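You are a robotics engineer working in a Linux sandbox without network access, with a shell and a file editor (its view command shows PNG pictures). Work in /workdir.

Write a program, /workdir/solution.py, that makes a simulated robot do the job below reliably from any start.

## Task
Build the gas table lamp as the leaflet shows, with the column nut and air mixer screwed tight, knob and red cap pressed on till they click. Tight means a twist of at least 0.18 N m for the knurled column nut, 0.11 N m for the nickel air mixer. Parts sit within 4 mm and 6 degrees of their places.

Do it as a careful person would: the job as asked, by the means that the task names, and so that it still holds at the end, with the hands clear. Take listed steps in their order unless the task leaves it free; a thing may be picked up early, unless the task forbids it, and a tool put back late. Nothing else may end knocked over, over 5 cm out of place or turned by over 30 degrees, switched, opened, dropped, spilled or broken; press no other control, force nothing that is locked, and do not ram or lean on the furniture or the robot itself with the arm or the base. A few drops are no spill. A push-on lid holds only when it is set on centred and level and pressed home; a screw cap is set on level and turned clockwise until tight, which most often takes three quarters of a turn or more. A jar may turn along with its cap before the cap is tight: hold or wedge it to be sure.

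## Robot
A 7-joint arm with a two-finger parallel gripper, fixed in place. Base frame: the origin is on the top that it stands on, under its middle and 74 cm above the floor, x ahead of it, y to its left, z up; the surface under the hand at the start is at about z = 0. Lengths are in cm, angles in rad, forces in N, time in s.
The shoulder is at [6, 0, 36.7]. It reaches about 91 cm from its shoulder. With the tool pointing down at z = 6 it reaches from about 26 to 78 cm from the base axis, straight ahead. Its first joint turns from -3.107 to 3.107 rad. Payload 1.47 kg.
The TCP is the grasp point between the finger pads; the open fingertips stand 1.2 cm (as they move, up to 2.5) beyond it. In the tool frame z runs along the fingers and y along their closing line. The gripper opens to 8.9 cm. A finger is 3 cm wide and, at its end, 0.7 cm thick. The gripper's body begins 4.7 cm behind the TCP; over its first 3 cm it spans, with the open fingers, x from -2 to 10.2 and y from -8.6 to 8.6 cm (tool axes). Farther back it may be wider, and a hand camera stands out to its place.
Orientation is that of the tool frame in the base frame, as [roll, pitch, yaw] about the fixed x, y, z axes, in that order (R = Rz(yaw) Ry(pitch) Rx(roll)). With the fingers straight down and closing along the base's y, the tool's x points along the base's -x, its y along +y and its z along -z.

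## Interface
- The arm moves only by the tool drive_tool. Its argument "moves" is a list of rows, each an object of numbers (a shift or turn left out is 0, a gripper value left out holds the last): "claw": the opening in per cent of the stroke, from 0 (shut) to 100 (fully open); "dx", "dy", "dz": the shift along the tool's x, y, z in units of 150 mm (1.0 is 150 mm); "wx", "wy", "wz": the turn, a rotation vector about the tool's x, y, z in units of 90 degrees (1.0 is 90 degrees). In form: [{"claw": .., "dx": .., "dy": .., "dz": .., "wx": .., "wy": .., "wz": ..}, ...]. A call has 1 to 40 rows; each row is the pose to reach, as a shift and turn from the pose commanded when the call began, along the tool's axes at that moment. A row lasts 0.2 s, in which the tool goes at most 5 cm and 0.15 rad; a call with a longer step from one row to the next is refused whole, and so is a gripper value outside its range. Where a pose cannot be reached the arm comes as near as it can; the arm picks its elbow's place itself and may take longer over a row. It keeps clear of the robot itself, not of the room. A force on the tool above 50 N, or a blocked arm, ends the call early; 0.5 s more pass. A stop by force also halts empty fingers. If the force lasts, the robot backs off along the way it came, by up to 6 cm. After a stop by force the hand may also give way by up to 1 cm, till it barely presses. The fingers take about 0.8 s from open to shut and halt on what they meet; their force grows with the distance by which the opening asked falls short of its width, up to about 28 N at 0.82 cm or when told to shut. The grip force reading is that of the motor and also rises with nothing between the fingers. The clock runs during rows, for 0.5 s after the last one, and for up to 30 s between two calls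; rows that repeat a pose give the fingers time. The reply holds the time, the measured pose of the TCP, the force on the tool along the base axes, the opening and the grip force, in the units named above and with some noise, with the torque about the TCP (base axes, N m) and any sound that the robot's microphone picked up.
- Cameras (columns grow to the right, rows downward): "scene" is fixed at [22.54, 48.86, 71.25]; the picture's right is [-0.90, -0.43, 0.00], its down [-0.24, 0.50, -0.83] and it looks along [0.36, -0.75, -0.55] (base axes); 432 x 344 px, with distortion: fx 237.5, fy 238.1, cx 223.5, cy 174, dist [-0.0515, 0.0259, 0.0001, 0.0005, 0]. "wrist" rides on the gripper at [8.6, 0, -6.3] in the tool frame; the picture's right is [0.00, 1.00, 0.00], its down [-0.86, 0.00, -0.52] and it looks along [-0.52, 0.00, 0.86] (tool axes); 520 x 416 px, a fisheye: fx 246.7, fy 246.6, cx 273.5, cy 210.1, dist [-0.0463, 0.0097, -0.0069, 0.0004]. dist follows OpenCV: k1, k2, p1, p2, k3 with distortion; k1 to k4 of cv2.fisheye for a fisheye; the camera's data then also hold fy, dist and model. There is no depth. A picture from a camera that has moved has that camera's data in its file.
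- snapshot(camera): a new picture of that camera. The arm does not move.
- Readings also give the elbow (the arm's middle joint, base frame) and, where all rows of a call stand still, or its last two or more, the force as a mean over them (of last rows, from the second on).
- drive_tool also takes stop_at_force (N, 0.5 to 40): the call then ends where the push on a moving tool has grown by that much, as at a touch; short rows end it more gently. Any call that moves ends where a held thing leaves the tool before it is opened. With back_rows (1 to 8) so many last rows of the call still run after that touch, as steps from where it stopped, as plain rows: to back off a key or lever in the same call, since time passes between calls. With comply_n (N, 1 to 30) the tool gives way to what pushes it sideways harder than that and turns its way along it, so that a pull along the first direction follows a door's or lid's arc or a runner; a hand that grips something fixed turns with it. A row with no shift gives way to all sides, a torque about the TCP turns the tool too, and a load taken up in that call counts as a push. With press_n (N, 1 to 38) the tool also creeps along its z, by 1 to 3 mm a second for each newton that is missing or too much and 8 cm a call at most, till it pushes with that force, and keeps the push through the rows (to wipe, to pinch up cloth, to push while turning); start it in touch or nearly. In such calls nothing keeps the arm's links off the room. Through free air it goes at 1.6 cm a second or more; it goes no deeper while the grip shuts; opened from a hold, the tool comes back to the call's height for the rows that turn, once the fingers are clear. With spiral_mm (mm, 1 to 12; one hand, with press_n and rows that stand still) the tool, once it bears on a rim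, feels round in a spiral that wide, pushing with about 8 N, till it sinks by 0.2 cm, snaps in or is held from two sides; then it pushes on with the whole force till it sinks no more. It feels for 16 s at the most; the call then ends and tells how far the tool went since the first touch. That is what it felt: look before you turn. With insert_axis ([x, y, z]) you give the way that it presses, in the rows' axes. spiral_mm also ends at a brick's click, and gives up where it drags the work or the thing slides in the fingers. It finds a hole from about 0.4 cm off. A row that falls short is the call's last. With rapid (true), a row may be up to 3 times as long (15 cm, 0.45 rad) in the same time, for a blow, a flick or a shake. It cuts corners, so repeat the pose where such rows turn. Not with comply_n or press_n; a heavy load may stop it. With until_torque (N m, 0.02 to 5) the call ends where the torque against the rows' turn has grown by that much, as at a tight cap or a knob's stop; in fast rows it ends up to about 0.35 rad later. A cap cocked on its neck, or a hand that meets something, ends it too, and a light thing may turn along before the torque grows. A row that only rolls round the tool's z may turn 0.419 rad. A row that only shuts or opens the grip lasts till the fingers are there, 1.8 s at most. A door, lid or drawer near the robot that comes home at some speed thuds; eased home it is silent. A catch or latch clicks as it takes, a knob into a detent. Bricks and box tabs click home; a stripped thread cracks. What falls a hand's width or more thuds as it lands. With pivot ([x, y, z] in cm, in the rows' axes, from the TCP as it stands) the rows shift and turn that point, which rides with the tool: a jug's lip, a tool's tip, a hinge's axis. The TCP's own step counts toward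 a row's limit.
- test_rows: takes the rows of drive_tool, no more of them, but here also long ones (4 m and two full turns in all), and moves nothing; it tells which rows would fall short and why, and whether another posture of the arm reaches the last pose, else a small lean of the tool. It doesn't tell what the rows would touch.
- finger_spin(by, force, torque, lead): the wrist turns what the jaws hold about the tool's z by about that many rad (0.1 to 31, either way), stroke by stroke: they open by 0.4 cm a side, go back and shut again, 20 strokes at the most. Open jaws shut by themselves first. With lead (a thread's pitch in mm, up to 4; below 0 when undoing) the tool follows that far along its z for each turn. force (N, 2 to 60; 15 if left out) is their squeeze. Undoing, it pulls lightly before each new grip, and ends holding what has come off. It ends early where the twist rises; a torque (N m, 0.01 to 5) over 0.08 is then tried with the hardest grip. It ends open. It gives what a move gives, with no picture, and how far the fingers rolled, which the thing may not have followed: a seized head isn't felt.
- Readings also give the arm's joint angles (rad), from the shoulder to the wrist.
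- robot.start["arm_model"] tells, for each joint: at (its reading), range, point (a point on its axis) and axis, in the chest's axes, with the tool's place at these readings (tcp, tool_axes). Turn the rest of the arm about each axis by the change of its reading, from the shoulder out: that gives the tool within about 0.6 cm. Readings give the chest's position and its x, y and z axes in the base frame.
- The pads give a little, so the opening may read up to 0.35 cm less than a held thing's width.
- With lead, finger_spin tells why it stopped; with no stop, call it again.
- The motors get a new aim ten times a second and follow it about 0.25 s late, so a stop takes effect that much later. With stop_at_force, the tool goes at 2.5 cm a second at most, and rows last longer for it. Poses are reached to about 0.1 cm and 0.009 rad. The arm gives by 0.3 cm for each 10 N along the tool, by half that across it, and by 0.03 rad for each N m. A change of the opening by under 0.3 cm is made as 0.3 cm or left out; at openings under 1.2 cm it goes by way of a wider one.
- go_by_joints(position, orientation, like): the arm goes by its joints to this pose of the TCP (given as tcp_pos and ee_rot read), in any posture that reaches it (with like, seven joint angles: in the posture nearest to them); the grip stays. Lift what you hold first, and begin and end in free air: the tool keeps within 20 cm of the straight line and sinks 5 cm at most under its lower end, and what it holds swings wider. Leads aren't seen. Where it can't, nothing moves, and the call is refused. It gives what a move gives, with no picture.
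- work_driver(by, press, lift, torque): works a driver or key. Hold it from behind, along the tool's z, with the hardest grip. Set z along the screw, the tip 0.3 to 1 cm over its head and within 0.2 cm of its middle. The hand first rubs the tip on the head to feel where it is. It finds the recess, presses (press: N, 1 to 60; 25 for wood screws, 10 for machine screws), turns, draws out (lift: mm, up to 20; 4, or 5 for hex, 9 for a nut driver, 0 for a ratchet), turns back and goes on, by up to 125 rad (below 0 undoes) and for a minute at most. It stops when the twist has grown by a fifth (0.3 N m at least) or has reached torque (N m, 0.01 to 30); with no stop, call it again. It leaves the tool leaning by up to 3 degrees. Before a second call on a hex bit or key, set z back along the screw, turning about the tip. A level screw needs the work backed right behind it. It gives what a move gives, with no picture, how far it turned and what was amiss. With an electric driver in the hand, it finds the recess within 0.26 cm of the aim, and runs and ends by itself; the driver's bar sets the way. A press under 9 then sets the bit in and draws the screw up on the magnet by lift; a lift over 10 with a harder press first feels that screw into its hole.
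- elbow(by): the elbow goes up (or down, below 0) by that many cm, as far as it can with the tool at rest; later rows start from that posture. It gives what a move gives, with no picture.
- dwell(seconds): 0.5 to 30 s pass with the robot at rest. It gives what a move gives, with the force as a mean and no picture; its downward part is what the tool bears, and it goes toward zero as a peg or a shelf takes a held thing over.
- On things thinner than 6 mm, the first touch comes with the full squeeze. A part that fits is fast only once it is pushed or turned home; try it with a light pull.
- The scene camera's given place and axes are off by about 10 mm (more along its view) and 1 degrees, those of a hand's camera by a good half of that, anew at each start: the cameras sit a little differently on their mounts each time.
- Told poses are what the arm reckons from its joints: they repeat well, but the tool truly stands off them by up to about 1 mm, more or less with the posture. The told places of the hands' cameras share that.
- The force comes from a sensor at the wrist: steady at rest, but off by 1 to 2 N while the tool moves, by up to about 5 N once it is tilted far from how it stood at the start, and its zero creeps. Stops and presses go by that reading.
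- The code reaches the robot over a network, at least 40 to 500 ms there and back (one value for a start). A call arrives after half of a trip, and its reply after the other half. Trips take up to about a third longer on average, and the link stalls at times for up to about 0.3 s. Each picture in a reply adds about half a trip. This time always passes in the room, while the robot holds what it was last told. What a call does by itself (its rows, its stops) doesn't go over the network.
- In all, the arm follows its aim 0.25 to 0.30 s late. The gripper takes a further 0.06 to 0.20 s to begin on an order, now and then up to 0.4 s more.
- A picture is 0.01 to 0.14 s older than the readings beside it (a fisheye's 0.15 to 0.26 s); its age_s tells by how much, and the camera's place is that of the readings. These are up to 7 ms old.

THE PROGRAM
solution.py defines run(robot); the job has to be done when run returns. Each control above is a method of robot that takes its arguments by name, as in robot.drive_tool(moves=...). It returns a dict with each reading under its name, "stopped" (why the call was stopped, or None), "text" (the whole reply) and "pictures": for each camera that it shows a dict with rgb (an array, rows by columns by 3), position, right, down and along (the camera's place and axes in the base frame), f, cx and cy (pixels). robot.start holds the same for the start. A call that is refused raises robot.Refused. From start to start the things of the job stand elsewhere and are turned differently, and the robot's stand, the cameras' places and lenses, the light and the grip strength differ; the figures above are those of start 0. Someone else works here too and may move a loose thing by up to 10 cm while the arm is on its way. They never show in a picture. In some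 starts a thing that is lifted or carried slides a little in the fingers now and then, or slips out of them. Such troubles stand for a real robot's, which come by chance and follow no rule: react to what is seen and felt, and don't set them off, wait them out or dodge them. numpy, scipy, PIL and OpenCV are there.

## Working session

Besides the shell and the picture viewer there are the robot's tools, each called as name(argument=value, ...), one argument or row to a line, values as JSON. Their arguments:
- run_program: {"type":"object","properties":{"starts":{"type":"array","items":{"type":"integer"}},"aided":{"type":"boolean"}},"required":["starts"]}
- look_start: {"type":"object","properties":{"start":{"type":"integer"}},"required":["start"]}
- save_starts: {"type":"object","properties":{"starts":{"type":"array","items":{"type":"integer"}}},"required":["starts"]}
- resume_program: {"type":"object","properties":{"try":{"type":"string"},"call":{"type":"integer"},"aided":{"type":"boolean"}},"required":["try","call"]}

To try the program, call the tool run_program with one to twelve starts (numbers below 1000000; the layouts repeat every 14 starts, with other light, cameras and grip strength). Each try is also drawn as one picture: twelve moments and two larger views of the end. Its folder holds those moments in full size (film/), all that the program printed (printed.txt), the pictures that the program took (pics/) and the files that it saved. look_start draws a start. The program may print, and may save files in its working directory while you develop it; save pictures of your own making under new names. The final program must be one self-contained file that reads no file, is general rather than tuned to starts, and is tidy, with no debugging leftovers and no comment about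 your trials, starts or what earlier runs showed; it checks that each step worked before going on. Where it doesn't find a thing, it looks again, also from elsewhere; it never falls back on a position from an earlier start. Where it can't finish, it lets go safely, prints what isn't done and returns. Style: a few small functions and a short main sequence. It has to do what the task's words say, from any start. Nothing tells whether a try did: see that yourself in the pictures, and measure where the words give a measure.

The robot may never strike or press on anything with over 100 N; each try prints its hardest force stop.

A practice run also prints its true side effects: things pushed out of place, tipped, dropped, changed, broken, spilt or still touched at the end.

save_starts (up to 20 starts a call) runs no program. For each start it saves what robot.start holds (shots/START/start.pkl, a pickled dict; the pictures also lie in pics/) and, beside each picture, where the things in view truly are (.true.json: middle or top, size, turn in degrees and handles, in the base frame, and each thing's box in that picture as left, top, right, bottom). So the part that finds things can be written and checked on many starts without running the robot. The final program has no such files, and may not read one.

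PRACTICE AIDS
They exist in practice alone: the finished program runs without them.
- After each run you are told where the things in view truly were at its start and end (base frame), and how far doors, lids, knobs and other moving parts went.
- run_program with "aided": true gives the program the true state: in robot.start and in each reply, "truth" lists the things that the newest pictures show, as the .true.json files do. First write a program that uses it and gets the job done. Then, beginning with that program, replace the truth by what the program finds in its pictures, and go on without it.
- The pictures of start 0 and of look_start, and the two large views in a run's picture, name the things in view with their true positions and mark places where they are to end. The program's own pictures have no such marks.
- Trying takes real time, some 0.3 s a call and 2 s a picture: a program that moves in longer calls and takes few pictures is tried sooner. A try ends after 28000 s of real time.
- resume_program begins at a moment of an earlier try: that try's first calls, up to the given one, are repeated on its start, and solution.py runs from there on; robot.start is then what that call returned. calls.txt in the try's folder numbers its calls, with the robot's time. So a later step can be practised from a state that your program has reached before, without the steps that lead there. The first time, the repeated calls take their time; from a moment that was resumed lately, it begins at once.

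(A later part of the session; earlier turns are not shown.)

```bash
cd /workdir && cat mk.sh && ./mk.sh && wc -l *.py && cat job.py
```

```text
#!/bin/bash
# usage: mk.sh [resume_state] [until]
cd /workdir
( cat see.py const0.py dbg.py; echo "RESUME, UNTIL = '${1:+/workdir/$1}', '$2'  #DEBUG"; cat arm.py kit.py calib.py find.py plan.py job.py ) > solution.py
python3 -m py_compile solution.py
   131 arm.py
    45 ba.py
    41 cal1.py
    60 calib.py
    18 catch.py
     5 const0.py
    15 dbg.py
    23 dev.py
    19 e1.py
    25 e2.py
    33 e3.py
    14 e4.py
    36 e5.py
     6 ed.py
    87 find.py
   445 job.py
   280 job_old.py
    69 kit.py
    32 lib0.py
    19 m1.py
    34 pfit.py
    48 plan.py
    59 prof.py
    12 prof2.py
     9 q3.py
   149 see.py
     9 sh.py
    28 sm.py
  1010 solution.py
    12 t1.py
     6 t2.py
    22 t3.py
     7 t4.py
    26 t5.py
    10 t6.py
     9 t7.py
    34 t_cal.py
    13 t_cal2.py
    33 t_conf.py
    24 t_find.py
    20 t_gal.py
    15 t_plan.py
     9 t_rec.py
     8 t_v.py
    33 vis.py
     7 x.py
  3049 total

# ---------------------------------------------------------------- looking over the bench

class Bench:
    """Where the things stand, and which of them make up the lamp so far."""

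    def __init__(self):
        self.places, self.trays, self.lamp = {}, [], {"foot", "rod", *FITTINGS}

    def top(self, names, least=11):
        return max([least] + [self.places[name][2] + height(name) for name in names])

    def near(self, place, distance):
        return [name for name, other in self.places.items() if np.hypot(*(other - place)[:2]) < distance]

    def stack(self, name):
        return [other for other in self.near(self.places[name], 1.5) if other in self.lamp]

    def obstacles(self, but):
        """Points on the other things, on the ground under what overhangs, and on the surroundings."""
        points = [place + rims(PROFILES[name]) - depth * UP for name, place in self.places.items() if name != but
                  for depth in np.arange(0, place[2] + 1, 4)]
        used = [place[:2] + rims([(radius(name) + 1.5, 0)])[:, :2] for name, place in self.places.items()]
        return np.vstack([surroundings(np.vstack([*self.trays, *used])), *points])

    def pieces(self, names):
        """Cross-sections of pieces of the lamp, with heights counted from the table."""
        return [PROFILES[name] + [0, self.places[name][2]] for name in names]


def travel(arm, bench, tcp, bearing, lean):
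    """Go up, across above everything, and down."""
    level = max(bench.top(bench.places) + 2 - min(-3, (arm.axes @ arm.grip)[2]), tcp[2])
    if arm.aim[2] < level - 0.5:
        arm.glide(np.r_[arm.aim[:2], level])
    arm.unwind()
    if tcp[2] < level:
        arm.glide(np.r_[tcp[:2], level], bearing, lean)
    arm.glide(tcp, bearing, lean, rest=2)


def withdraw(arm, bench):
    """Go slowly straight up till the fingers and their load are above what stands between them."""
    lowest = min(arm.tcp[2] - 2.5, arm.base()[2])
    arm.glide(arm.aim + (bench.top(bench.near(arm.tcp, 4), lowest) + 2 - lowest) * UP, step=1.0, rest=2)


def look_round(arm, bench, spot, turns=(-100, 0, 100), lean=0):
    """Pictures of a spot from several sides."""
    views = []
    for bearing in azimuth(spot) + np.array(turns):
        level = max(22, bench.top(bench.places) + 2 + max(3, arm.grip[2]))
        travel(arm, bench, np.r_[spot[:2], level] + 5 * hand_axes(bearing, 0)[:, 0], bearing, lean)
        views.append(arm.look())
    return views


def look_down(arm, bench, place, bearing, lean, aside=0):
    """A picture from straight over place or beside it, with the hand and its load above all that stands near."""
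    axes = hand_axes(bearing, lean)
    tcp = within_reach(place - axes @ (arm.mount[:3] + [0, aside, 0]), axes)
    tcp[2] = bench.top(bench.near(tcp, 17)) + 2 - min(-3, (axes @ arm.grip)[2])
    travel(arm, bench, tcp, bearing, lean)
    return arm.look()


def hover(arm, tcp, bearing, lean):
    if arm.aim[2] > tcp[2] + 1:
        arm.glide(np.r_[tcp[:2], arm.aim[2]])
    arm.glide(tcp, bearing, lean, rest=2)
    return arm.look()


def look_for_trays(arm):
    views = []
    for bearing in azimuth(arm.tcp) + np.array([0, 35, -35, 70, -70]):
        arm.glide(SHOULDER + 41 * hand_axes(bearing, 0)[:, 0], bearing, 10, rest=2)
        views.append(arm.look())
        trays = sorted(find_trays(views), key=lambda tray: np.linalg.norm(tray.mean(0)))
        if len(trays) == 2 and len(views) > 1:
            return trays, views
    raise Trouble("the two trays are not to be seen")


def place_fittings(views, bench, foot):
    """Note that the lamp stands at foot, and find which way its valve and nipple point."""
    stacks = {name: bench.stack(name) for name in ("foot", *FITTINGS)}
    shapes = {name: Shape(bench.pieces(stacks[name])) for name in FITTINGS}
    tries = [{name: fit(views, shapes[name], foot + out * np.array([np.cos(turn), np.sin(turn), 0]), 0.3 * FLAT, (0.1,))
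              for name, out in FITTINGS.items()} for turn in around(72)]
    best = max(tries, key=lambda fits: sum(score for _, score in fits.values()))
    for name, (place, _) in {"foot": (foot, 1), **best}.items():
        bench.places.update({piece: place + bench.places[piece] * UP for piece in stacks[name]})


def survey(arm, bench):
    """Find the trays, calibrate the camera and recognise the parts."""
    bench.trays, views = look_for_trays(arm)
    for turns in ((110, 0, -110), (-150, -55, 55)):
        views += look_round(arm, bench, bench.trays[0].mean(0), turns)
        views += look_round(arm, bench, np.mean(bench.trays, (0, 1)), (-130, -45, 45, 130), 15)
        views += look_round(arm, bench, bench.trays[1].mean(0), turns)
        arm.mount = calibrate(views)
        for view in views:
            view.set_mount(arm.mount, fingers(view.gap))
        bench.places = recognise(views, LOOKS, spots_within(np.vstack(bench.trays), 10 if bench.places else 1), {})
        note(arm.mount, len(bench.places), sorted((round(float(m), 2), n) for m, n, p, a in MERITS if a)[:3])  #DEBUG
        if len(bench.places) == len(LOOKS):
            foot = bench.places["foot"]
            bench.places.update({name: foot + [out, 0, 0] for name, out in FITTINGS.items()}, rod=foot)
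            return place_fittings(nearest(views, foot, 6), bench, foot)
        views = []
    raise Trouble("not found: " + ", ".join(set(LOOKS) - set(bench.places)))


def is_there(views, name, place, share=0.55):
    score = fit(views, standing(name), place, 0.4 * FLAT, (0.1,))[1]
    THERE.append(f"{name} {score / LOOKS[name][0]:.2f}")  #DEBUG
    return score > share * LOOKS[name][0]


def find_parts(arm, bench, spot, missed):
    """Look at the loose parts round a spot, and find again the missed ones and those that were moved."""
    views = look_round(arm, bench, spot)
    loose = [name for name in bench.near(spot, 28) if name not in bench.lamp]
    lost = [name for name in loose if name in missed or not is_there(views, name, bench.places[name])]
    if lost:
        spots = spots_within([bench.places[name][:2] for name in lost], 14)
        known = {name: place for name, place in bench.places.items() if name not in lost and place[2] < 5}
        found = recognise(views, lost, np.vstack([spots, spots * [1, 1, 0]]), known)
        note("search", [(n, bench.places[n], found.get(n)) for n in lost], [(n, round(float(m), 2)) for m, n, p, a in MERITS if a])  #DEBUG
        bench.places.update(found)


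def find_lamp(arm, bench):
    """Look at the lamp from several sides and note where it stands now; gives the pictures."""
    views, shape = look_round(arm, bench, bench.places["foot"]), Shape(bench.pieces(bench.stack("foot")))
    spots = spots_within([bench.places["foot"][:2]], 14) * [1, 1, 0]
    foot, score = max((fit(views, shape, spot, 2.5 * FLAT, (0.3, 0.08, 0.02)) for spot in spots), key=lambda found: found[1])
    note("lamp", bench.places["foot"], foot, score)  #DEBUG
    if score < 0.2:
        raise Trouble("the lamp is not to be seen")
    place_fittings(views, bench, foot)
    return views


def over_seat(views, bench, name):
    """How high over its seat the part shows on the lamp, a cocked one counting as high; None if it does not show there."""
    step, sideways = STEPS[name], 0.2 * views[0].axes[:, 1]
    shape = Shape([PROFILES[name] + [0, step.seat]], bench.pieces(set(bench.stack(step.onto)) - {name}))
    middle = (step.entry - step.seat) / 2 * UP
    place, score = fit(views, shape, bench.places[step.onto] * [1, 1, 0] + middle, [middle + 0.3 * UP, sideways], (0.1, 0.03))
    note("over seat", place[2], score / LOOKS[name][0], 0, [(t['foot_top_z'], t['tilt']) for t in true({"truth": SHOTS[-1][7]})])  #DEBUG
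    if radius(name) > 2 or place[2] > 0.25:
        for tilt in Rotation.from_rotvec(rims([(0.17, 0)])).as_matrix():
            swing = step.seat * (UP - tilt @ UP)
            tilted, better = fit(views, shape, place + swing + 0.3 * UP, [0.7 * UP, sideways], (0.1, 0.03), tilt)
            if better > max(1.27 * score, 0.6 * LOOKS[name][0]):
                note("cocked", tilted[2] - swing[2], better / score)  #DEBUG
                return max(tilted[2] - swing[2], 0.4)
    return place[2] if score > 0.5 * LOOKS[name][0] else None


def follow_slide(arm, name, view):
    """Note how far the held part has slid down in the fingers."""
    shape, sideways, half = Shape([PROFILES[name]]), 0.1 * arm.axes[:, 1], min(2.4, height(name) - STEPS[name].floor) / 2
    place, score = fit([view], shape, arm.base() - half * UP, [half * UP, sideways], (0.05, 0.015))
    if score > fit([view], shape, arm.base(), [0.15 * UP, sideways], (0.05, 0.015))[1] + 0.1:
        note("slide", arm.base()[2] - place[2], score)  #DEBUG
        arm.grip = (place - arm.tcp) @ arm.axes * [1, 0, 1]


# ---------------------------------------------------------------- the job

def approach(arm, bench, name):
    """Bring the open hand over a part, following it if it was moved; gives the grip's bearing and lean."""
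    doubted = None
    for attempt in range(5):
        place = bench.places[name]
        bearing, lean = choose_grip(name, place, bench.obstacles(name), GRIPS)
        arm.opening, views = OPEN, []
        THERE.clear()  #DEBUG
        for aside in (0, 9, -9):
            views.append(look_down(arm, bench, place, bearing, lean, aside))
            seen = place[2] > FELT or is_there(views[-1:], name, place)
            if seen:
                break
        neighbours = [key for key in bench.near(place, 15) if key not in bench.lamp and views[0].shows(bench.places[key])]
        if not seen or not attempt and not all(is_there(views, key, bench.places[key], 0.3) for key in neighbours):
            note("there", *THERE)  #DEBUG
            find_parts(arm, bench, place, [] if seen else [name])
            continue
        arm.opening = STEPS[name].width + 1.2
        rise = (height(name) - STEPS[name].floor + 2.5) * UP
        views.append(hover(arm, place + rise - hand_axes(bearing, lean) @ hold(name, lean), bearing, lean))
        if is_there(views[-1:], name, place, 0.4) or place is doubted:
            bench.places[name] = fit(views, standing(name), place, FLAT, (0.1, 0.03, 0.015))[0]
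            note("there", *THERE)  #DEBUG
            return bearing, lean
        note("doubt", *THERE)  #DEBUG
        doubted = place
    raise Trouble("it is not to be found")


def pick(arm, bench, name):
    """Take the part from where it stands."""
    TAG[0] = name + ":pick"  #DEBUG
    bearing, lean = approach(arm, bench, name)
    place = bench.places[name]
    tcp = place - hand_axes(bearing, lean) @ hold(name, lean)
    arm.glide(tcp + 0.5 * UP, bearing, lean, step=0.4, stop_at_force=6)
    arm.go(tcp, bearing, lean, step=0.15, rest=1, stop_at_force=4)
    arm.jaws(0)
    note("gap", arm.gap, "grip", (place - arm.tcp) @ arm.axes)  #DEBUG
    if abs(arm.gap - STEPS[name].width) > 0.5:
        raise Trouble("the fingers missed it")
    arm.grip, arm.width, arm.upright = (place - arm.tcp) @ arm.axes * [1, 0, 1], STEPS[name].width, lean
    TAG[0] = name + ":gripped"; arm.look()  #DEBUG
    arm.glide(arm.aim + 4 * UP, step=0.6)
    if place[0] - radius(name) < PLATE[0] + 1 and abs(place[1]) - radius(name) < PLATE[1] + 1:
        arm.glide(arm.aim + [PLATE[0] + 1 + radius(name) - place[0], 0, 0], step=1.0)


def line_up(arm, bench, name):
    """Bring the held part over the piece that it goes onto, and find that piece's axis."""
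    TAG[0] = name + ":put"  #DEBUG
    step = STEPS[name]
    axis, stack = bench.places[step.onto] * [1, 1, 0], bench.stack(step.onto)
    turns = range(-50, 51, 10) if arm.upright < 22 else (-90, -70, 70, 90)  # a far lean must not line up with the forearm
    bearing, lean = choose_grip(name, axis + step.rest * UP, bench.obstacles(name), [(turn, arm.upright) for turn in turns])
    above = axis + (max(piece[:, 1].max() for piece in bench.pieces(stack)) + 2) * UP
    views = [look_down(arm, bench, axis, bearing, lean), hover(arm, above - hand_axes(bearing, lean) @ arm.grip, bearing, lean)]
    follow_slide(arm, name, views[-1])
    for view in views:
        view.hide(view.tcp + view.axes @ arm.grip + rims(PROFILES[name]) * [1.05, 1.05, 1] - 0.05 * UP)
    axis, score = fit(views, Shape(bench.pieces(stack)), axis, 0.8 * FLAT)
    note("whole", axis, score, [round(float(fit([v], Shape(bench.pieces(stack)), axis, 0.1 * FLAT, (0.05,))[1]), 2) for v in views])  #DEBUG
    if score < 0.2:
        raise Trouble("the lamp is not where it stood")
    mate = Shape(bench.pieces([step.onto]), bench.pieces(set(stack) - {step.onto}))
    axis = fit(views, mate, axis, np.diag([0.12, 0.12, 0.3]), (0.06, 0.015))[0] * [1, 1, 0]
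    note("mate", axis)  #DEBUG
    bench.places.update({piece: axis + bench.places[piece] * UP for piece in stack})
    return axis


def lower(arm, name, force=6):
    """Feel the held part straight down, slowly at the entry and near the end; gives the height that its base reaches."""
    step = STEPS[name]
    lowest = step.rest - 1.2 * (step.rest < step.seat + 1)
    for _ in range(6):
        start = arm.base()[2]
        heights = [start - 0.1]
        while heights[-1] > lowest + 0.05:
            heights.append(heights[-1] - (0.3 if step.rest + 0.6 < heights[-1] < step.entry - 0.4 else 0.1))
        poses = [(arm.aim + (z - start) * UP, arm.aim_axes) for z in heights]
        if arm.follow(poses, stop_at_force=force):
            break
        note("down", arm.base(), arm.force)  #DEBUG
        arm.glide(arm.tcp + 0.01 * arm.force * [1, 1, 0])
        if name in PRESSED or not step.rest + 0.12 < arm.base()[2] < start - 0.04:
            break
    return arm.base()[2]


def push(arm, goal, force):
    """Push straight down toward goal, ever harder, up to this force or a click."""
    for _ in range(16):
        if arm.force[2] > (min(force, 15) if arm.clicks else force) or arm.tcp[2] < goal[2]:
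            break
        centring = (goal - arm.tcp + GIVE * arm.force) * [1, 1, 0]  # a push also bends the arm sideways
        arm.go(arm.aim + centring - min(0.25, GIVE * (force + 4 - arm.force[2])) * UP, step=0.1)
        note("pressed", arm.tcp[2] - goal[2], arm.force[2], arm.clicks, (arm.tcp - goal)[:2], arm.force[:2])  #DEBUG


def plug_in(arm, name, axis):
    """Try a small part lightly at spots ever farther from the axis, as it would tip if dragged; then push it on."""
    step = STEPS[name]
    for count in range(16):
        aside = 0.075 * np.sqrt(count) * np.array([np.cos(2.4 * count), np.sin(2.4 * count), 0])
        arm.settle(axis + aside + (step.entry + 0.6) * UP)
        reached = lower(arm, name, force=3)
        if reached < step.inside:
            push(arm, arm.tcp + (step.rest - 0.3 - reached) * UP, 12)
            return arm.glide(arm.tcp)
        arm.grip = arm.grip - max(0, reached - step.entry - 0.05) * UP @ arm.axes
        arm.glide(arm.aim + 0.6 * UP)
    raise Trouble("it does not go in")


def slide_on(arm, name, axis):
    """Lower a part over the piece that it goes onto; where it catches on the rim, feel round."""
    step = STEPS[name]
    arm.settle(axis + (step.entry + 0.6) * UP)
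    if lower(arm, name) > step.inside:
        follow_slide(arm, name, arm.look())
    if arm.base()[2] > step.inside:
        arm.follow([(arm.aim, arm.aim_axes)] * 3, press_n=6, spiral_mm=3, insert_axis=(-arm.aim_axes[2]).tolist())
        felt_in = "held from two sides" in str(arm.stopped)
        if lower(arm, name) > step.inside and not felt_in:
            raise Trouble("it does not go in")


def put(arm, bench, name):
    """Set the held part on the lamp and open the fingers."""
    step, axis = STEPS[name], line_up(arm, bench, name)
    TAG[0] = name + ":lower"  #DEBUG
    arm.clicks = 0
    (plug_in if name in PRESSED else slide_on)(arm, name, axis)
    note("rest", arm.base() - axis - step.rest * UP)  #DEBUG
    arm.jaws(step.width + 1.0)
    bench.places[name] = axis + step.seat * UP
    bench.lamp.add(name)


def put_back(arm, bench, name):
    """Stand the held part where it was taken from."""
    place, choices = bench.places[name], [(turn, arm.upright) for turn, lean in GRIPS if lean == arm.upright]
    bearing, lean = choose_grip(name, place, bench.obstacles(name), choices)
    tcp = place - hand_axes(bearing, lean) @ arm.grip
    travel(arm, bench, tcp + (bench.top(bench.stack(name), place[2]) + 4 - place[2]) * UP, bearing, lean)
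    arm.go(tcp - 0.3 * UP, step=0.15, stop_at_force=4)
    arm.jaws(STEPS[name].width + 1.2)
    withdraw(arm, bench)


def screw(arm, bench, name):
    """Turn the part down its thread till it is tight; before each bout the hand is set true to the axis."""
    TAG[0] = name + ":screw"  #DEBUG
    step = STEPS[name]
    tcp = np.r_[bench.places[name][:2], step.rest + hold(name, 0)[2]]
    for _ in range(5):
        if np.linalg.norm(arm.tcp - tcp) > 0.25 or abs(arm.lean) > 1.5 or abs(arm.turn) > 60:
            withdraw(arm, bench)
            travel(arm, bench, tcp + 3 * UP, azimuth(tcp), 0)
            arm.settle(tcp)
        arm.read(arm.robot.finger_spin(by=30, force=15, torque=TORQUES[name], lead=1.0))
        tight = "torque asked" in str(arm.stopped)
        arm.jaws(step.width + 1.2)
        if tight:
            return
        tcp[2] = max(arm.tcp[2], step.seat + 0.25 + hold(name, 0)[2])
    raise Trouble("it does not get tight")


def press(arm, bench, name):
    """Push on the part with the shut fingertips, ever harder, till it has clicked home."""
    TAG[0] = name + ":press"  #DEBUG
    touch = np.r_[bench.places[name][:2], STEPS[name].rest + height(name) + fingertip(0)]
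    bearing, _ = choose_grip(name, touch - 3 * UP, bench.obstacles(name), [(turn, 0) for turn in range(-60, 61, 10)])
    withdraw(arm, bench)
    arm.opening = 0
    travel(arm, bench, touch + 2 * UP, bearing, 0)
    arm.settle(touch + 1.1 * UP)
    arm.go(touch - 0.9 * UP, step=0.1, stop_at_force=4)
    push(arm, touch - UP, 41)
    arm.glide(touch + 1.1 * UP, step=0.3)
    if not arm.clicks:
        raise Trouble("it did not click")


def inspect(arm, bench, name):
    """See that the part sits on its seat."""
    TAG[0] = name + ":check"  #DEBUG
    withdraw(arm, bench)
    if abs(arm.lean) > 1.5 or not arm.opening:
        arm.opening = STEPS[name].width + 1.2
        arm.glide(arm.aim + UP, arm.bearing, 0, rest=3)
    high = over_seat([arm.look()], bench, name)
    if high is None or high > 0.35:
        high = over_seat(find_lamp(arm, bench), bench, name)
    if high is None or high > 0.35:
        raise Trouble("it does not sit on its seat")


def take_stock(arm, bench, name):
    """After a mishap: get clear, and see where the lamp stands and whether the part is held, on it or loose."""
    TAG[0] = name + ":stock"  #DEBUG
    if not arm.holds():
        if arm.width:
            bench.places[name] = np.r_[arm.base()[:2], FELT]
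        arm.jaws(STEPS[name].width + 1.2)
    withdraw(arm, bench)
    if np.hypot(*(arm.tcp - bench.places["foot"])[:2]) < 14:
        views = find_lamp(arm, bench)
        if arm.holds():
            return
        high = over_seat(views, bench, name)
        bench.lamp.discard(name)
        if high is None:
            bench.places[name] = np.minimum(bench.places[name], [np.inf, np.inf, FELT])
        else:
            bench.places[name] = np.r_[bench.places[STEPS[name].onto][:2], STEPS[name].seat + high]
            if high < 0.35 + 0.6 * (name in TORQUES or arm.clicks > 0):
                bench.lamp.add(name)


def install(arm, bench, name):
    """One step of the leaflet; after a mishap it goes on from how things stand."""
    for attempt in range(6):
        try:
            if attempt:
                take_stock(arm, bench, name)
            if attempt in (2, 4) and arm.holds():
                put_back(arm, bench, name)
            if name not in bench.lamp:
                if not arm.holds():
                    pick(arm, bench, name)
                put(arm, bench, name)
            if name in TORQUES:
                screw(arm, bench, name)
            if name in PRESSED:
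                press(arm, bench, name)
            return inspect(arm, bench, name)
        except Trouble as trouble:
            print(f"{name}: {trouble}")
            note("TROUBLE", trouble)  #DEBUG
    raise Trouble(f"the {name} could not be fitted")


def stand_clear(arm, bench, name):
    """Put back a part that is still held, and raise the open hand."""
    withdraw(arm, bench)
    if arm.holds():
        put_back(arm, bench, name)
    arm.glide(np.r_[arm.aim[:2], bench.top(bench.places) + 12])
    arm.jaws(OPEN)


def run(robot):
    robot = Counted(robot)  #DEBUG
    arm, bench, to_do = Arm(robot), Bench(), list(STEPS)
    try:
        survey(arm, bench)
        while to_do:
            pickle.dump((CALLS[0], arm.mount, arm.opening, bench.__dict__), open(f"state_{to_do[0].replace(' ', '_')}_{CALLS[0]}.pkl", "wb"))  #DEBUG
            if to_do[0] == UNTIL: break  #DEBUG
            install(arm, bench, to_do[0])
            to_do.pop(0)
    except (Trouble, robot.Refused) as trouble:
        print(f"Stopped: {trouble}. Not done: {', '.join(to_do)}.")
    finally: dump()  #DEBUG
    with contextlib.suppress(Trouble, robot.Refused):
        stand_clear(arm, bench, to_do and to_do[0])
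    dump()  #DEBUG
```

```bash
cd /workdir && cat const0.py arm.py kit.py dbg.py
```

```text
SHOULDER = np.array([6.0, 0.0, 36.7])
PLATE = (14.0, 13.5)
OPEN = 8.88
GIVE = 0.03
MOUNT = np.r_[8.6, 0.0, -6.35, Rotation.from_euler("xyz", [-31.15, 0, 90], degrees=True).as_rotvec()]

# ---------------------------------------------------------------- the arm

class Trouble(Exception):
    """A step did not work."""


def hand_axes(bearing, lean):
    """Tool axes with the camera's side toward bearing and the fingers leaning that way (degrees)."""
    return Rotation.from_euler("xyz", [180, -lean, bearing], degrees=True).as_matrix()


def wrap(degrees):
    return (degrees + 180) % 360 - 180


def azimuth(point):
    return np.degrees(np.arctan2(point[1] - SHOULDER[1], point[0] - SHOULDER[0]))


def spare_reach(tcp, axes):
    """How far the wrist stays within the arm's reach and off its column in this pose."""
    x, y, _ = (SHOULDER - tcp) @ axes
    wrist = tcp + axes @ [*7.6 * unit(np.array([x, y])), -24.7] - SHOULDER
    return min(64.7 - np.linalg.norm(wrist), np.hypot(*wrist[:2]) - np.interp(tcp[2], [7, 14], [15, 18.5]))


def within_reach(tcp, axes):
    outward = (tcp - SHOULDER) * [1, 1, 0]
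    while spare_reach(tcp, axes) < 0:
        tcp = tcp + 0.05 * unit(outward) * np.sign(40 - np.linalg.norm(outward))
    return tcp


class Arm:
    """Moves in base coordinates; aim is the pose commanded.

    Of a held part, grip is its base in tool axes, width its width, and upright the lean at which it stands upright.
    """

    def __init__(self, robot):
        self.robot, self.mount, self.opening, self.clicks = robot, MOUNT, OPEN, 0
        self.grip, self.width, self.upright = np.zeros(3), None, 0
        self.read(robot.start)

    def read(self, reply):
        self.stopped, self.gap, self.joints = reply.get("stopped"), reply["finger_gap"], reply["joint angles"]
        self.tcp, self.force = np.array(reply["tcp_pos"]), np.array(reply["wrist_force"])
        self.axes = Rotation.from_euler("xyz", reply["ee_rot"]).as_matrix()
        self.aim, self.aim_axes = self.tcp, self.axes
        self.bearing = np.degrees(np.arctan2(self.axes[0, 1], -self.axes[1, 1]))
        self.lean = np.degrees(np.arcsin(self.axes[2, 0]))
        roll = np.degrees(self.joints[6] + self.joints[4] * np.cos(self.joints[5]))
        self.turn = wrap(self.bearing - azimuth(self.tcp) + roll) - roll
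        self.clicks += bool(re.search("heard:.*(snap|click)", reply["text"]))
        log(reply); held(self, reply)  #DEBUG

    def base(self):
        return self.tcp + self.axes @ self.grip

    def holds(self):
        return self.width is not None and abs(self.gap - self.width) < 0.6 and "left the tool" not in str(self.stopped)

    def follow(self, poses, **options):
        """Drive through the poses, one a row; False if the arm was stopped on the way."""
        for first in range(0, len(poses), 40):
            start, rows = self.aim, []
            for tcp, axes in poses[first:first + 40]:
                turn = Rotation.from_matrix(self.aim_axes.T @ axes).as_rotvec() / (np.pi / 2)
                row = (100 * self.opening / OPEN, *(tcp - start) @ self.aim_axes / 15, *turn)
                rows.append(dict(zip(("claw", "dx", "dy", "dz", "wx", "wy", "wz"), map(float, row))))
            self.read(self.robot.drive_tool(moves=rows, **options))
            if self.width and not self.holds():
                raise Trouble("it slipped out of the fingers")
            if self.stopped and "stop_at_force" in options:
                way = unit(tcp - start)
                self.aim, self.aim_axes = start + way * (way @ (self.tcp - GIVE * self.force - start)), axes
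            if self.stopped or "press_n" in options or np.linalg.norm(self.tcp - tcp) > 0.8 + 2.5 * GIVE * np.linalg.norm(self.force):
                return False
            trust = 0.2 * (np.linalg.norm(self.force) < 2)
            self.aim = tcp + trust * (self.tcp - tcp)
            self.aim_axes = axes @ (Rotation.from_matrix(axes.T @ self.axes) ** trust).as_matrix()
        return True

    def go(self, tcp, bearing=None, lean=None, step=4.0, rest=0, **options):
        """Move along a line, bent where it leaves the reach; the wrist turns within its range."""
        turn = lift = 0
        if bearing is not None:
            turn = wrap(bearing - azimuth(tcp)) - self.turn + wrap(azimuth(tcp) - azimuth(self.tcp))
            lift = lean - self.lean
        count = int(max(np.linalg.norm(tcp - self.aim) / step, np.hypot(turn, lift) / 7)) + 1
        poses = [(self.aim, self.aim_axes)]
        for left in 1 - np.arange(1, count + 1) / count:
            axes = self.aim_axes if bearing is None else hand_axes(bearing - left * turn, lean - left * lift)
            last, goal = poses[-1][0], within_reach(tcp + left * (self.aim - tcp), axes)
            poses += [(point, axes) for point in np.linspace(last, goal, int(np.linalg.norm(goal - last) / 4.5) + 2)[1:]]
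        return self.follow(poses[1:] + poses[-1:] * rest, **options)

    def glide(self, *pose, **options):
        """A move that has to get through."""
        if not self.go(*pose, **options):
            raise Trouble(f"the arm fell short ({self.stopped})")

    def settle(self, place):
        """Bring the held part's base, or the TCP, to place; the joints move in steps, so it may take several goes."""
        for _ in range(4):
            miss = place - self.base()
            if np.hypot(*miss[:2]) < 0.06 and abs(miss[2]) < 0.1:
                break
            self.glide(self.aim + miss * (1 if np.linalg.norm(miss) > 0.3 else 0.7), step=0.4, rest=1, stop_at_force=6)

    def jaws(self, opening):
        self.opening, self.grip, self.width = opening, np.zeros(3), None
        self.follow([(self.aim, self.aim_axes)])

    def unwind(self):
        """Go back to the plain posture where joints on one line have turned against each other."""
        q = self.joints
        if abs(q[2]) > 1.0 or abs(q[4]) > 1.8:
            self.glide(self.aim + 6 * UP)
            like = np.array([np.radians(azimuth(self.tcp)), q[1] * np.cos(q[2]), 0, q[3], 0, q[5] * np.cos(q[4]),
                             -np.radians(wrap(self.turn))])
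            angles = Rotation.from_matrix(self.axes).as_euler("xyz")
            with contextlib.suppress(self.robot.Refused):
                self.read(self.robot.go_by_joints(position=self.tcp.tolist(), orientation=angles.tolist(), like=like.tolist()))
            note("unwound", q, self.joints)  #DEBUG

    def look(self):
        reply = self.robot.snapshot(camera="wrist")
        SHOTS.append((TAG[0], reply["pictures"]["wrist"], self.tcp, self.axes, self.gap, self.mount, self.grip, reply.get("truth")))  #DEBUG
        return View(reply["pictures"]["wrist"], self.tcp, self.axes, self.gap, self.mount, fingers(self.gap))

# ---------------------------------------------------------------- the kit

# Half cross-sections as "radius,height": up the outside, over the top, down the bore.
PROFILES = {name: np.array([corner.split(",") for corner in text.split()], float) for name, text in {
    "foot": "6.58,0 6.58,.55 6,.9 5.5,1.2 3,1.5 .46,1.6 .46,10 .4,10.2 0,10.2 0,0",
    "rod": ".46,6 .46,10 .4,10.2 0,10.2 0,6",
    "valve": ".9,.8 .9,3.05 .5,3.05 .5,.8",
    "nipple": ".73,1.3 .73,2 .42,2 .42,3.2 .27,3.42 0,3.45 0,1.3",
    "holder": "1.15,0 1.15,1.15 .7,1.15 .7,0",
    "red cap": ".85,0 .85,1.7 0,1.9 0,0",
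    "knob": ".35,0 .35,1.2 .6,1.2 .6,2 1.3,2 1.3,2.9 0,3 0,0",
    "foot cover": "2.89,0 2.89,.65 1.8,1.13 .5,1.38 .5,0",
    "spindle": "1.3,0 1.3,.2 1.06,.45 1.28,1 1.08,1.6 1.22,1.8 1.22,2 .49,2 .49,0",
    "china ball": "1.1,0 1.85,.55 2.2,1.1 2.28,1.5 2.2,1.9 1.85,2.45 1.1,3 .5,3 .5,0",
    "collar": "1.38,0 1.4,.9 1.2,1 .52,.98 .52,0",
    "column nut": "1.3,0 1.3,1.33 .4,1.6 .4,2.35 .27,2.6 0,2.6 0,0",
    "air mixer": "1.6,0 1.6,.35 1.18,.37 1.18,2.78 .78,2.78 .7,0",
    "shutter ring": "1.48,0 1.5,1.6 1.24,1.57 1.24,0",
    "mixing tube": ".7,0 .7,1 1.18,1 1.18,2.3 .7,2.35 .7,4.75 .48,4.8 .48,0",
    "gallery": "2.95,0 2.95,.33 2.55,.33 2.55,1.62 2.3,1.62 2.28,.33 .7,.33 .7,0",
    "burner head": "1.33,0 1.35,.4 .98,.4 .98,1.9 .75,2 .75,0",
    "mantle": "1.34,0 1.35,1.18 1.25,1.2 1.2,3.5 .95,4.2 .55,4.75 0,5 0,0",
    "shade carrier": "6.48,0 6.5,.8 6.32,.75 6.2,.3 5.52,.3 5.52,0 2.95,0 2.95,1.12 2.58,1.12 2.58,0",
    "chimney": "2.2,0 2.2,10 1.97,10 1.97,0",
    "shade": "6.14,0 5.95,1.4 5.45,2.65 4.75,3.7 3.8,4.55 2.6,5.15 2.57,6.75 2.3,6.8 2.3,0",
    "shade crown": "2.95,0 2.95,1 2.85,1.2 2.28,1.2 2.28,0",
    "smoke cowl": "1.9,0 1.9,.8 2.4,.8 2.4,1.08 .68,2.05 .68,2.98 0,3.2 0,0",
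}.items()}

# How a thing shows: the strength of its contour, then log red/green, log green/blue and log green.
LOOKS = {
    "foot": (.65, .11, .14, 3.9), "red cap": (.66, .95, .24, 4.1), "knob": (.40, .09, .09, 3.7),
    "foot cover": (.73, .20, .60, 4.9), "spindle": (.60, .31, .52, 4.5), "china ball": (.70, -.56, -.46, 4.0),
    "collar": (.69, .32, .21, 4.7), "column nut": (.55, .18, .49, 4.8), "air mixer": (.54, .03, .05, 4.9),
    "shutter ring": (.58, .10, .29, 4.4), "mixing tube": (.40, .05, -.01, 3.5), "gallery": (.53, .16, .50, 5.0),
    "burner head": (.55, .38, .49, 4.1), "mantle": (.50, .04, .07, 5.1), "shade carrier": (.55, .12, .36, 4.8),
    "chimney": (.35, -.05, -.04, 4.6), "shade": (.53, -.93, .58, 4.4), "shade crown": (.68, .04, .04, 4.4),
    "smoke cowl": (.59, .52, .60, 4.5),
}
IN_HOLDER = ("knob", "mixing tube")
FITTINGS = {"valve": 6.2, "nipple": -5.2}
FELT = 0.9

# The leaflet's order. With its base at the height entry a part meets the piece it goes onto; below inside it has
# gone in, at rest it is let go and at seat it is home. It is gripped where it has this width, floor over its base.
Step = collections.namedtuple("Step", "onto entry inside rest seat width floor")
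STEPS = {
    "red cap": Step("nipple", 3.45, 2.8, 2.05, 1.95, 1.7, 0.4),
    "knob": Step("valve", 2.92, 2.76, 2.1, 1.6, 2.6, 1.5),
    "foot cover": Step("rod", 10.2, 9.2, 3.5, 1.6, 5.8, 0.03),
    "spindle": Step("rod", 10.2, 9.2, 3.0, 3.0, 2.5, 0.6),
    "china ball": Step("rod", 10.2, 9.2, 5.0, 5.0, 4.55, 0.5),
    "collar": Step("rod", 10.2, 9.2, 8.0, 8.0, 2.8, 0.1),
    "column nut": Step("rod", 10.2, 9.83, 9.57, 9.0, 2.6, 0.3),
    "air mixer": Step("column nut", 11.6, 11.22, 10.96, 10.6, 2.4, 0.7),
    "shutter ring": Step("air mixer", 13.4, 12.4, 11.0, 11.0, 3.0, 0.25),
    "mixing tube": Step("air mixer", 13.4, 12.95, 12.4, 12.4, 1.4, 2.6),
    "gallery": Step("mixing tube", 17.2, 16.2, 14.7, 14.7, 5.15, 0.5),
    "burner head": Step("mixing tube", 17.2, 16.75, 16.2, 16.2, 2.0, 0.7),
    "mantle": Step("burner head", 18.2, 17.5, 16.6, 16.6, 2.7, 0.2),
    "shade carrier": Step("gallery", 16.35, 15.85, 15.1, 15.1, 5.9, 0.33),
    "chimney": Step("gallery", 16.35, 15.85, 15.1, 15.1, 4.4, 7.5),
    "shade": Step("chimney", 19.9, 18.9, 15.3, 15.3, 5.35, 5.4),
    "shade crown": Step("chimney", 25.1, 24.1, 21.2, 21.2, 5.9, 0.1),
    "smoke cowl": Step("chimney", 25.1, 24.7, 24.3, 24.3, 1.4, 2.1),
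}
PRESSED = ("red cap", "knob")
TORQUES = {"column nut": 0.26, "air mixer": 0.16}
import pickle, time, os  #DEBUG
np.set_printoptions(precision=2, suppress=True, linewidth=200)  #DEBUG
SHOTS, TAG, LOG, MERITS, CALLS, THERE = [], [""], [], [], [0], []  #DEBUG
def log(r): LOG.append(f"   {CALLS[0]} {TAG[0]} t={r['time']} {r['tcp_pos']} {r['ee_rot']} F={r['wrist_force']} M={r['moment']} J={[round(q,2) for q in r['joint angles']]} g={r['finger_gap']} {r['grip_force']} " + " | ".join(l for l in r['text'].split('\n') if l.split(':')[0] not in ('time','tcp_pos','ee_rot','wrist_force','moment','finger_gap','grip_force','joint angles','elbow','chest position','chest axes','mean force','stops so far') and not l.startswith('joints allow')))  #DEBUG
def note(*a): LOG.append(f"* {CALLS[0]} {TAG[0]} " + " ".join(f"{x:.2f}" if isinstance(x, (float, np.floating)) else str(x) for x in a))  #DEBUG
def dump(): pickle.dump(SHOTS, open('shots.pkl', 'wb')); open('log.txt', 'w').write('\n'.join(LOG)+'\n')  #DEBUG
class Counted:  #DEBUG
    def __init__(s, r): s.r, s.start, s.Refused = r, r.start, r.Refused  #DEBUG
    def __getattr__(s, k): CALLS[0] += 1; return getattr(s.r, k)  #DEBUG
ROOM = {}  #DEBUG
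def true(r): return [t for t in r.get("truth") or [] if TAG[0] and t['name'].endswith(TAG[0].split(':')[0].split()[-1])]  #DEBUG
def held(arm, r):  #DEBUG
    for t in true(r) if arm.width else []:  #DEBUG
        off = (t['centre'] - arm.base() - height(TAG[0].split(':')[0]) / 2 * UP) @ arm.axes  #DEBUG
        if np.linalg.norm(off) > 0.25 or t['tilt'] > 2: note("OFF", off, t['tilt'], t['centre'])  #DEBUG
```

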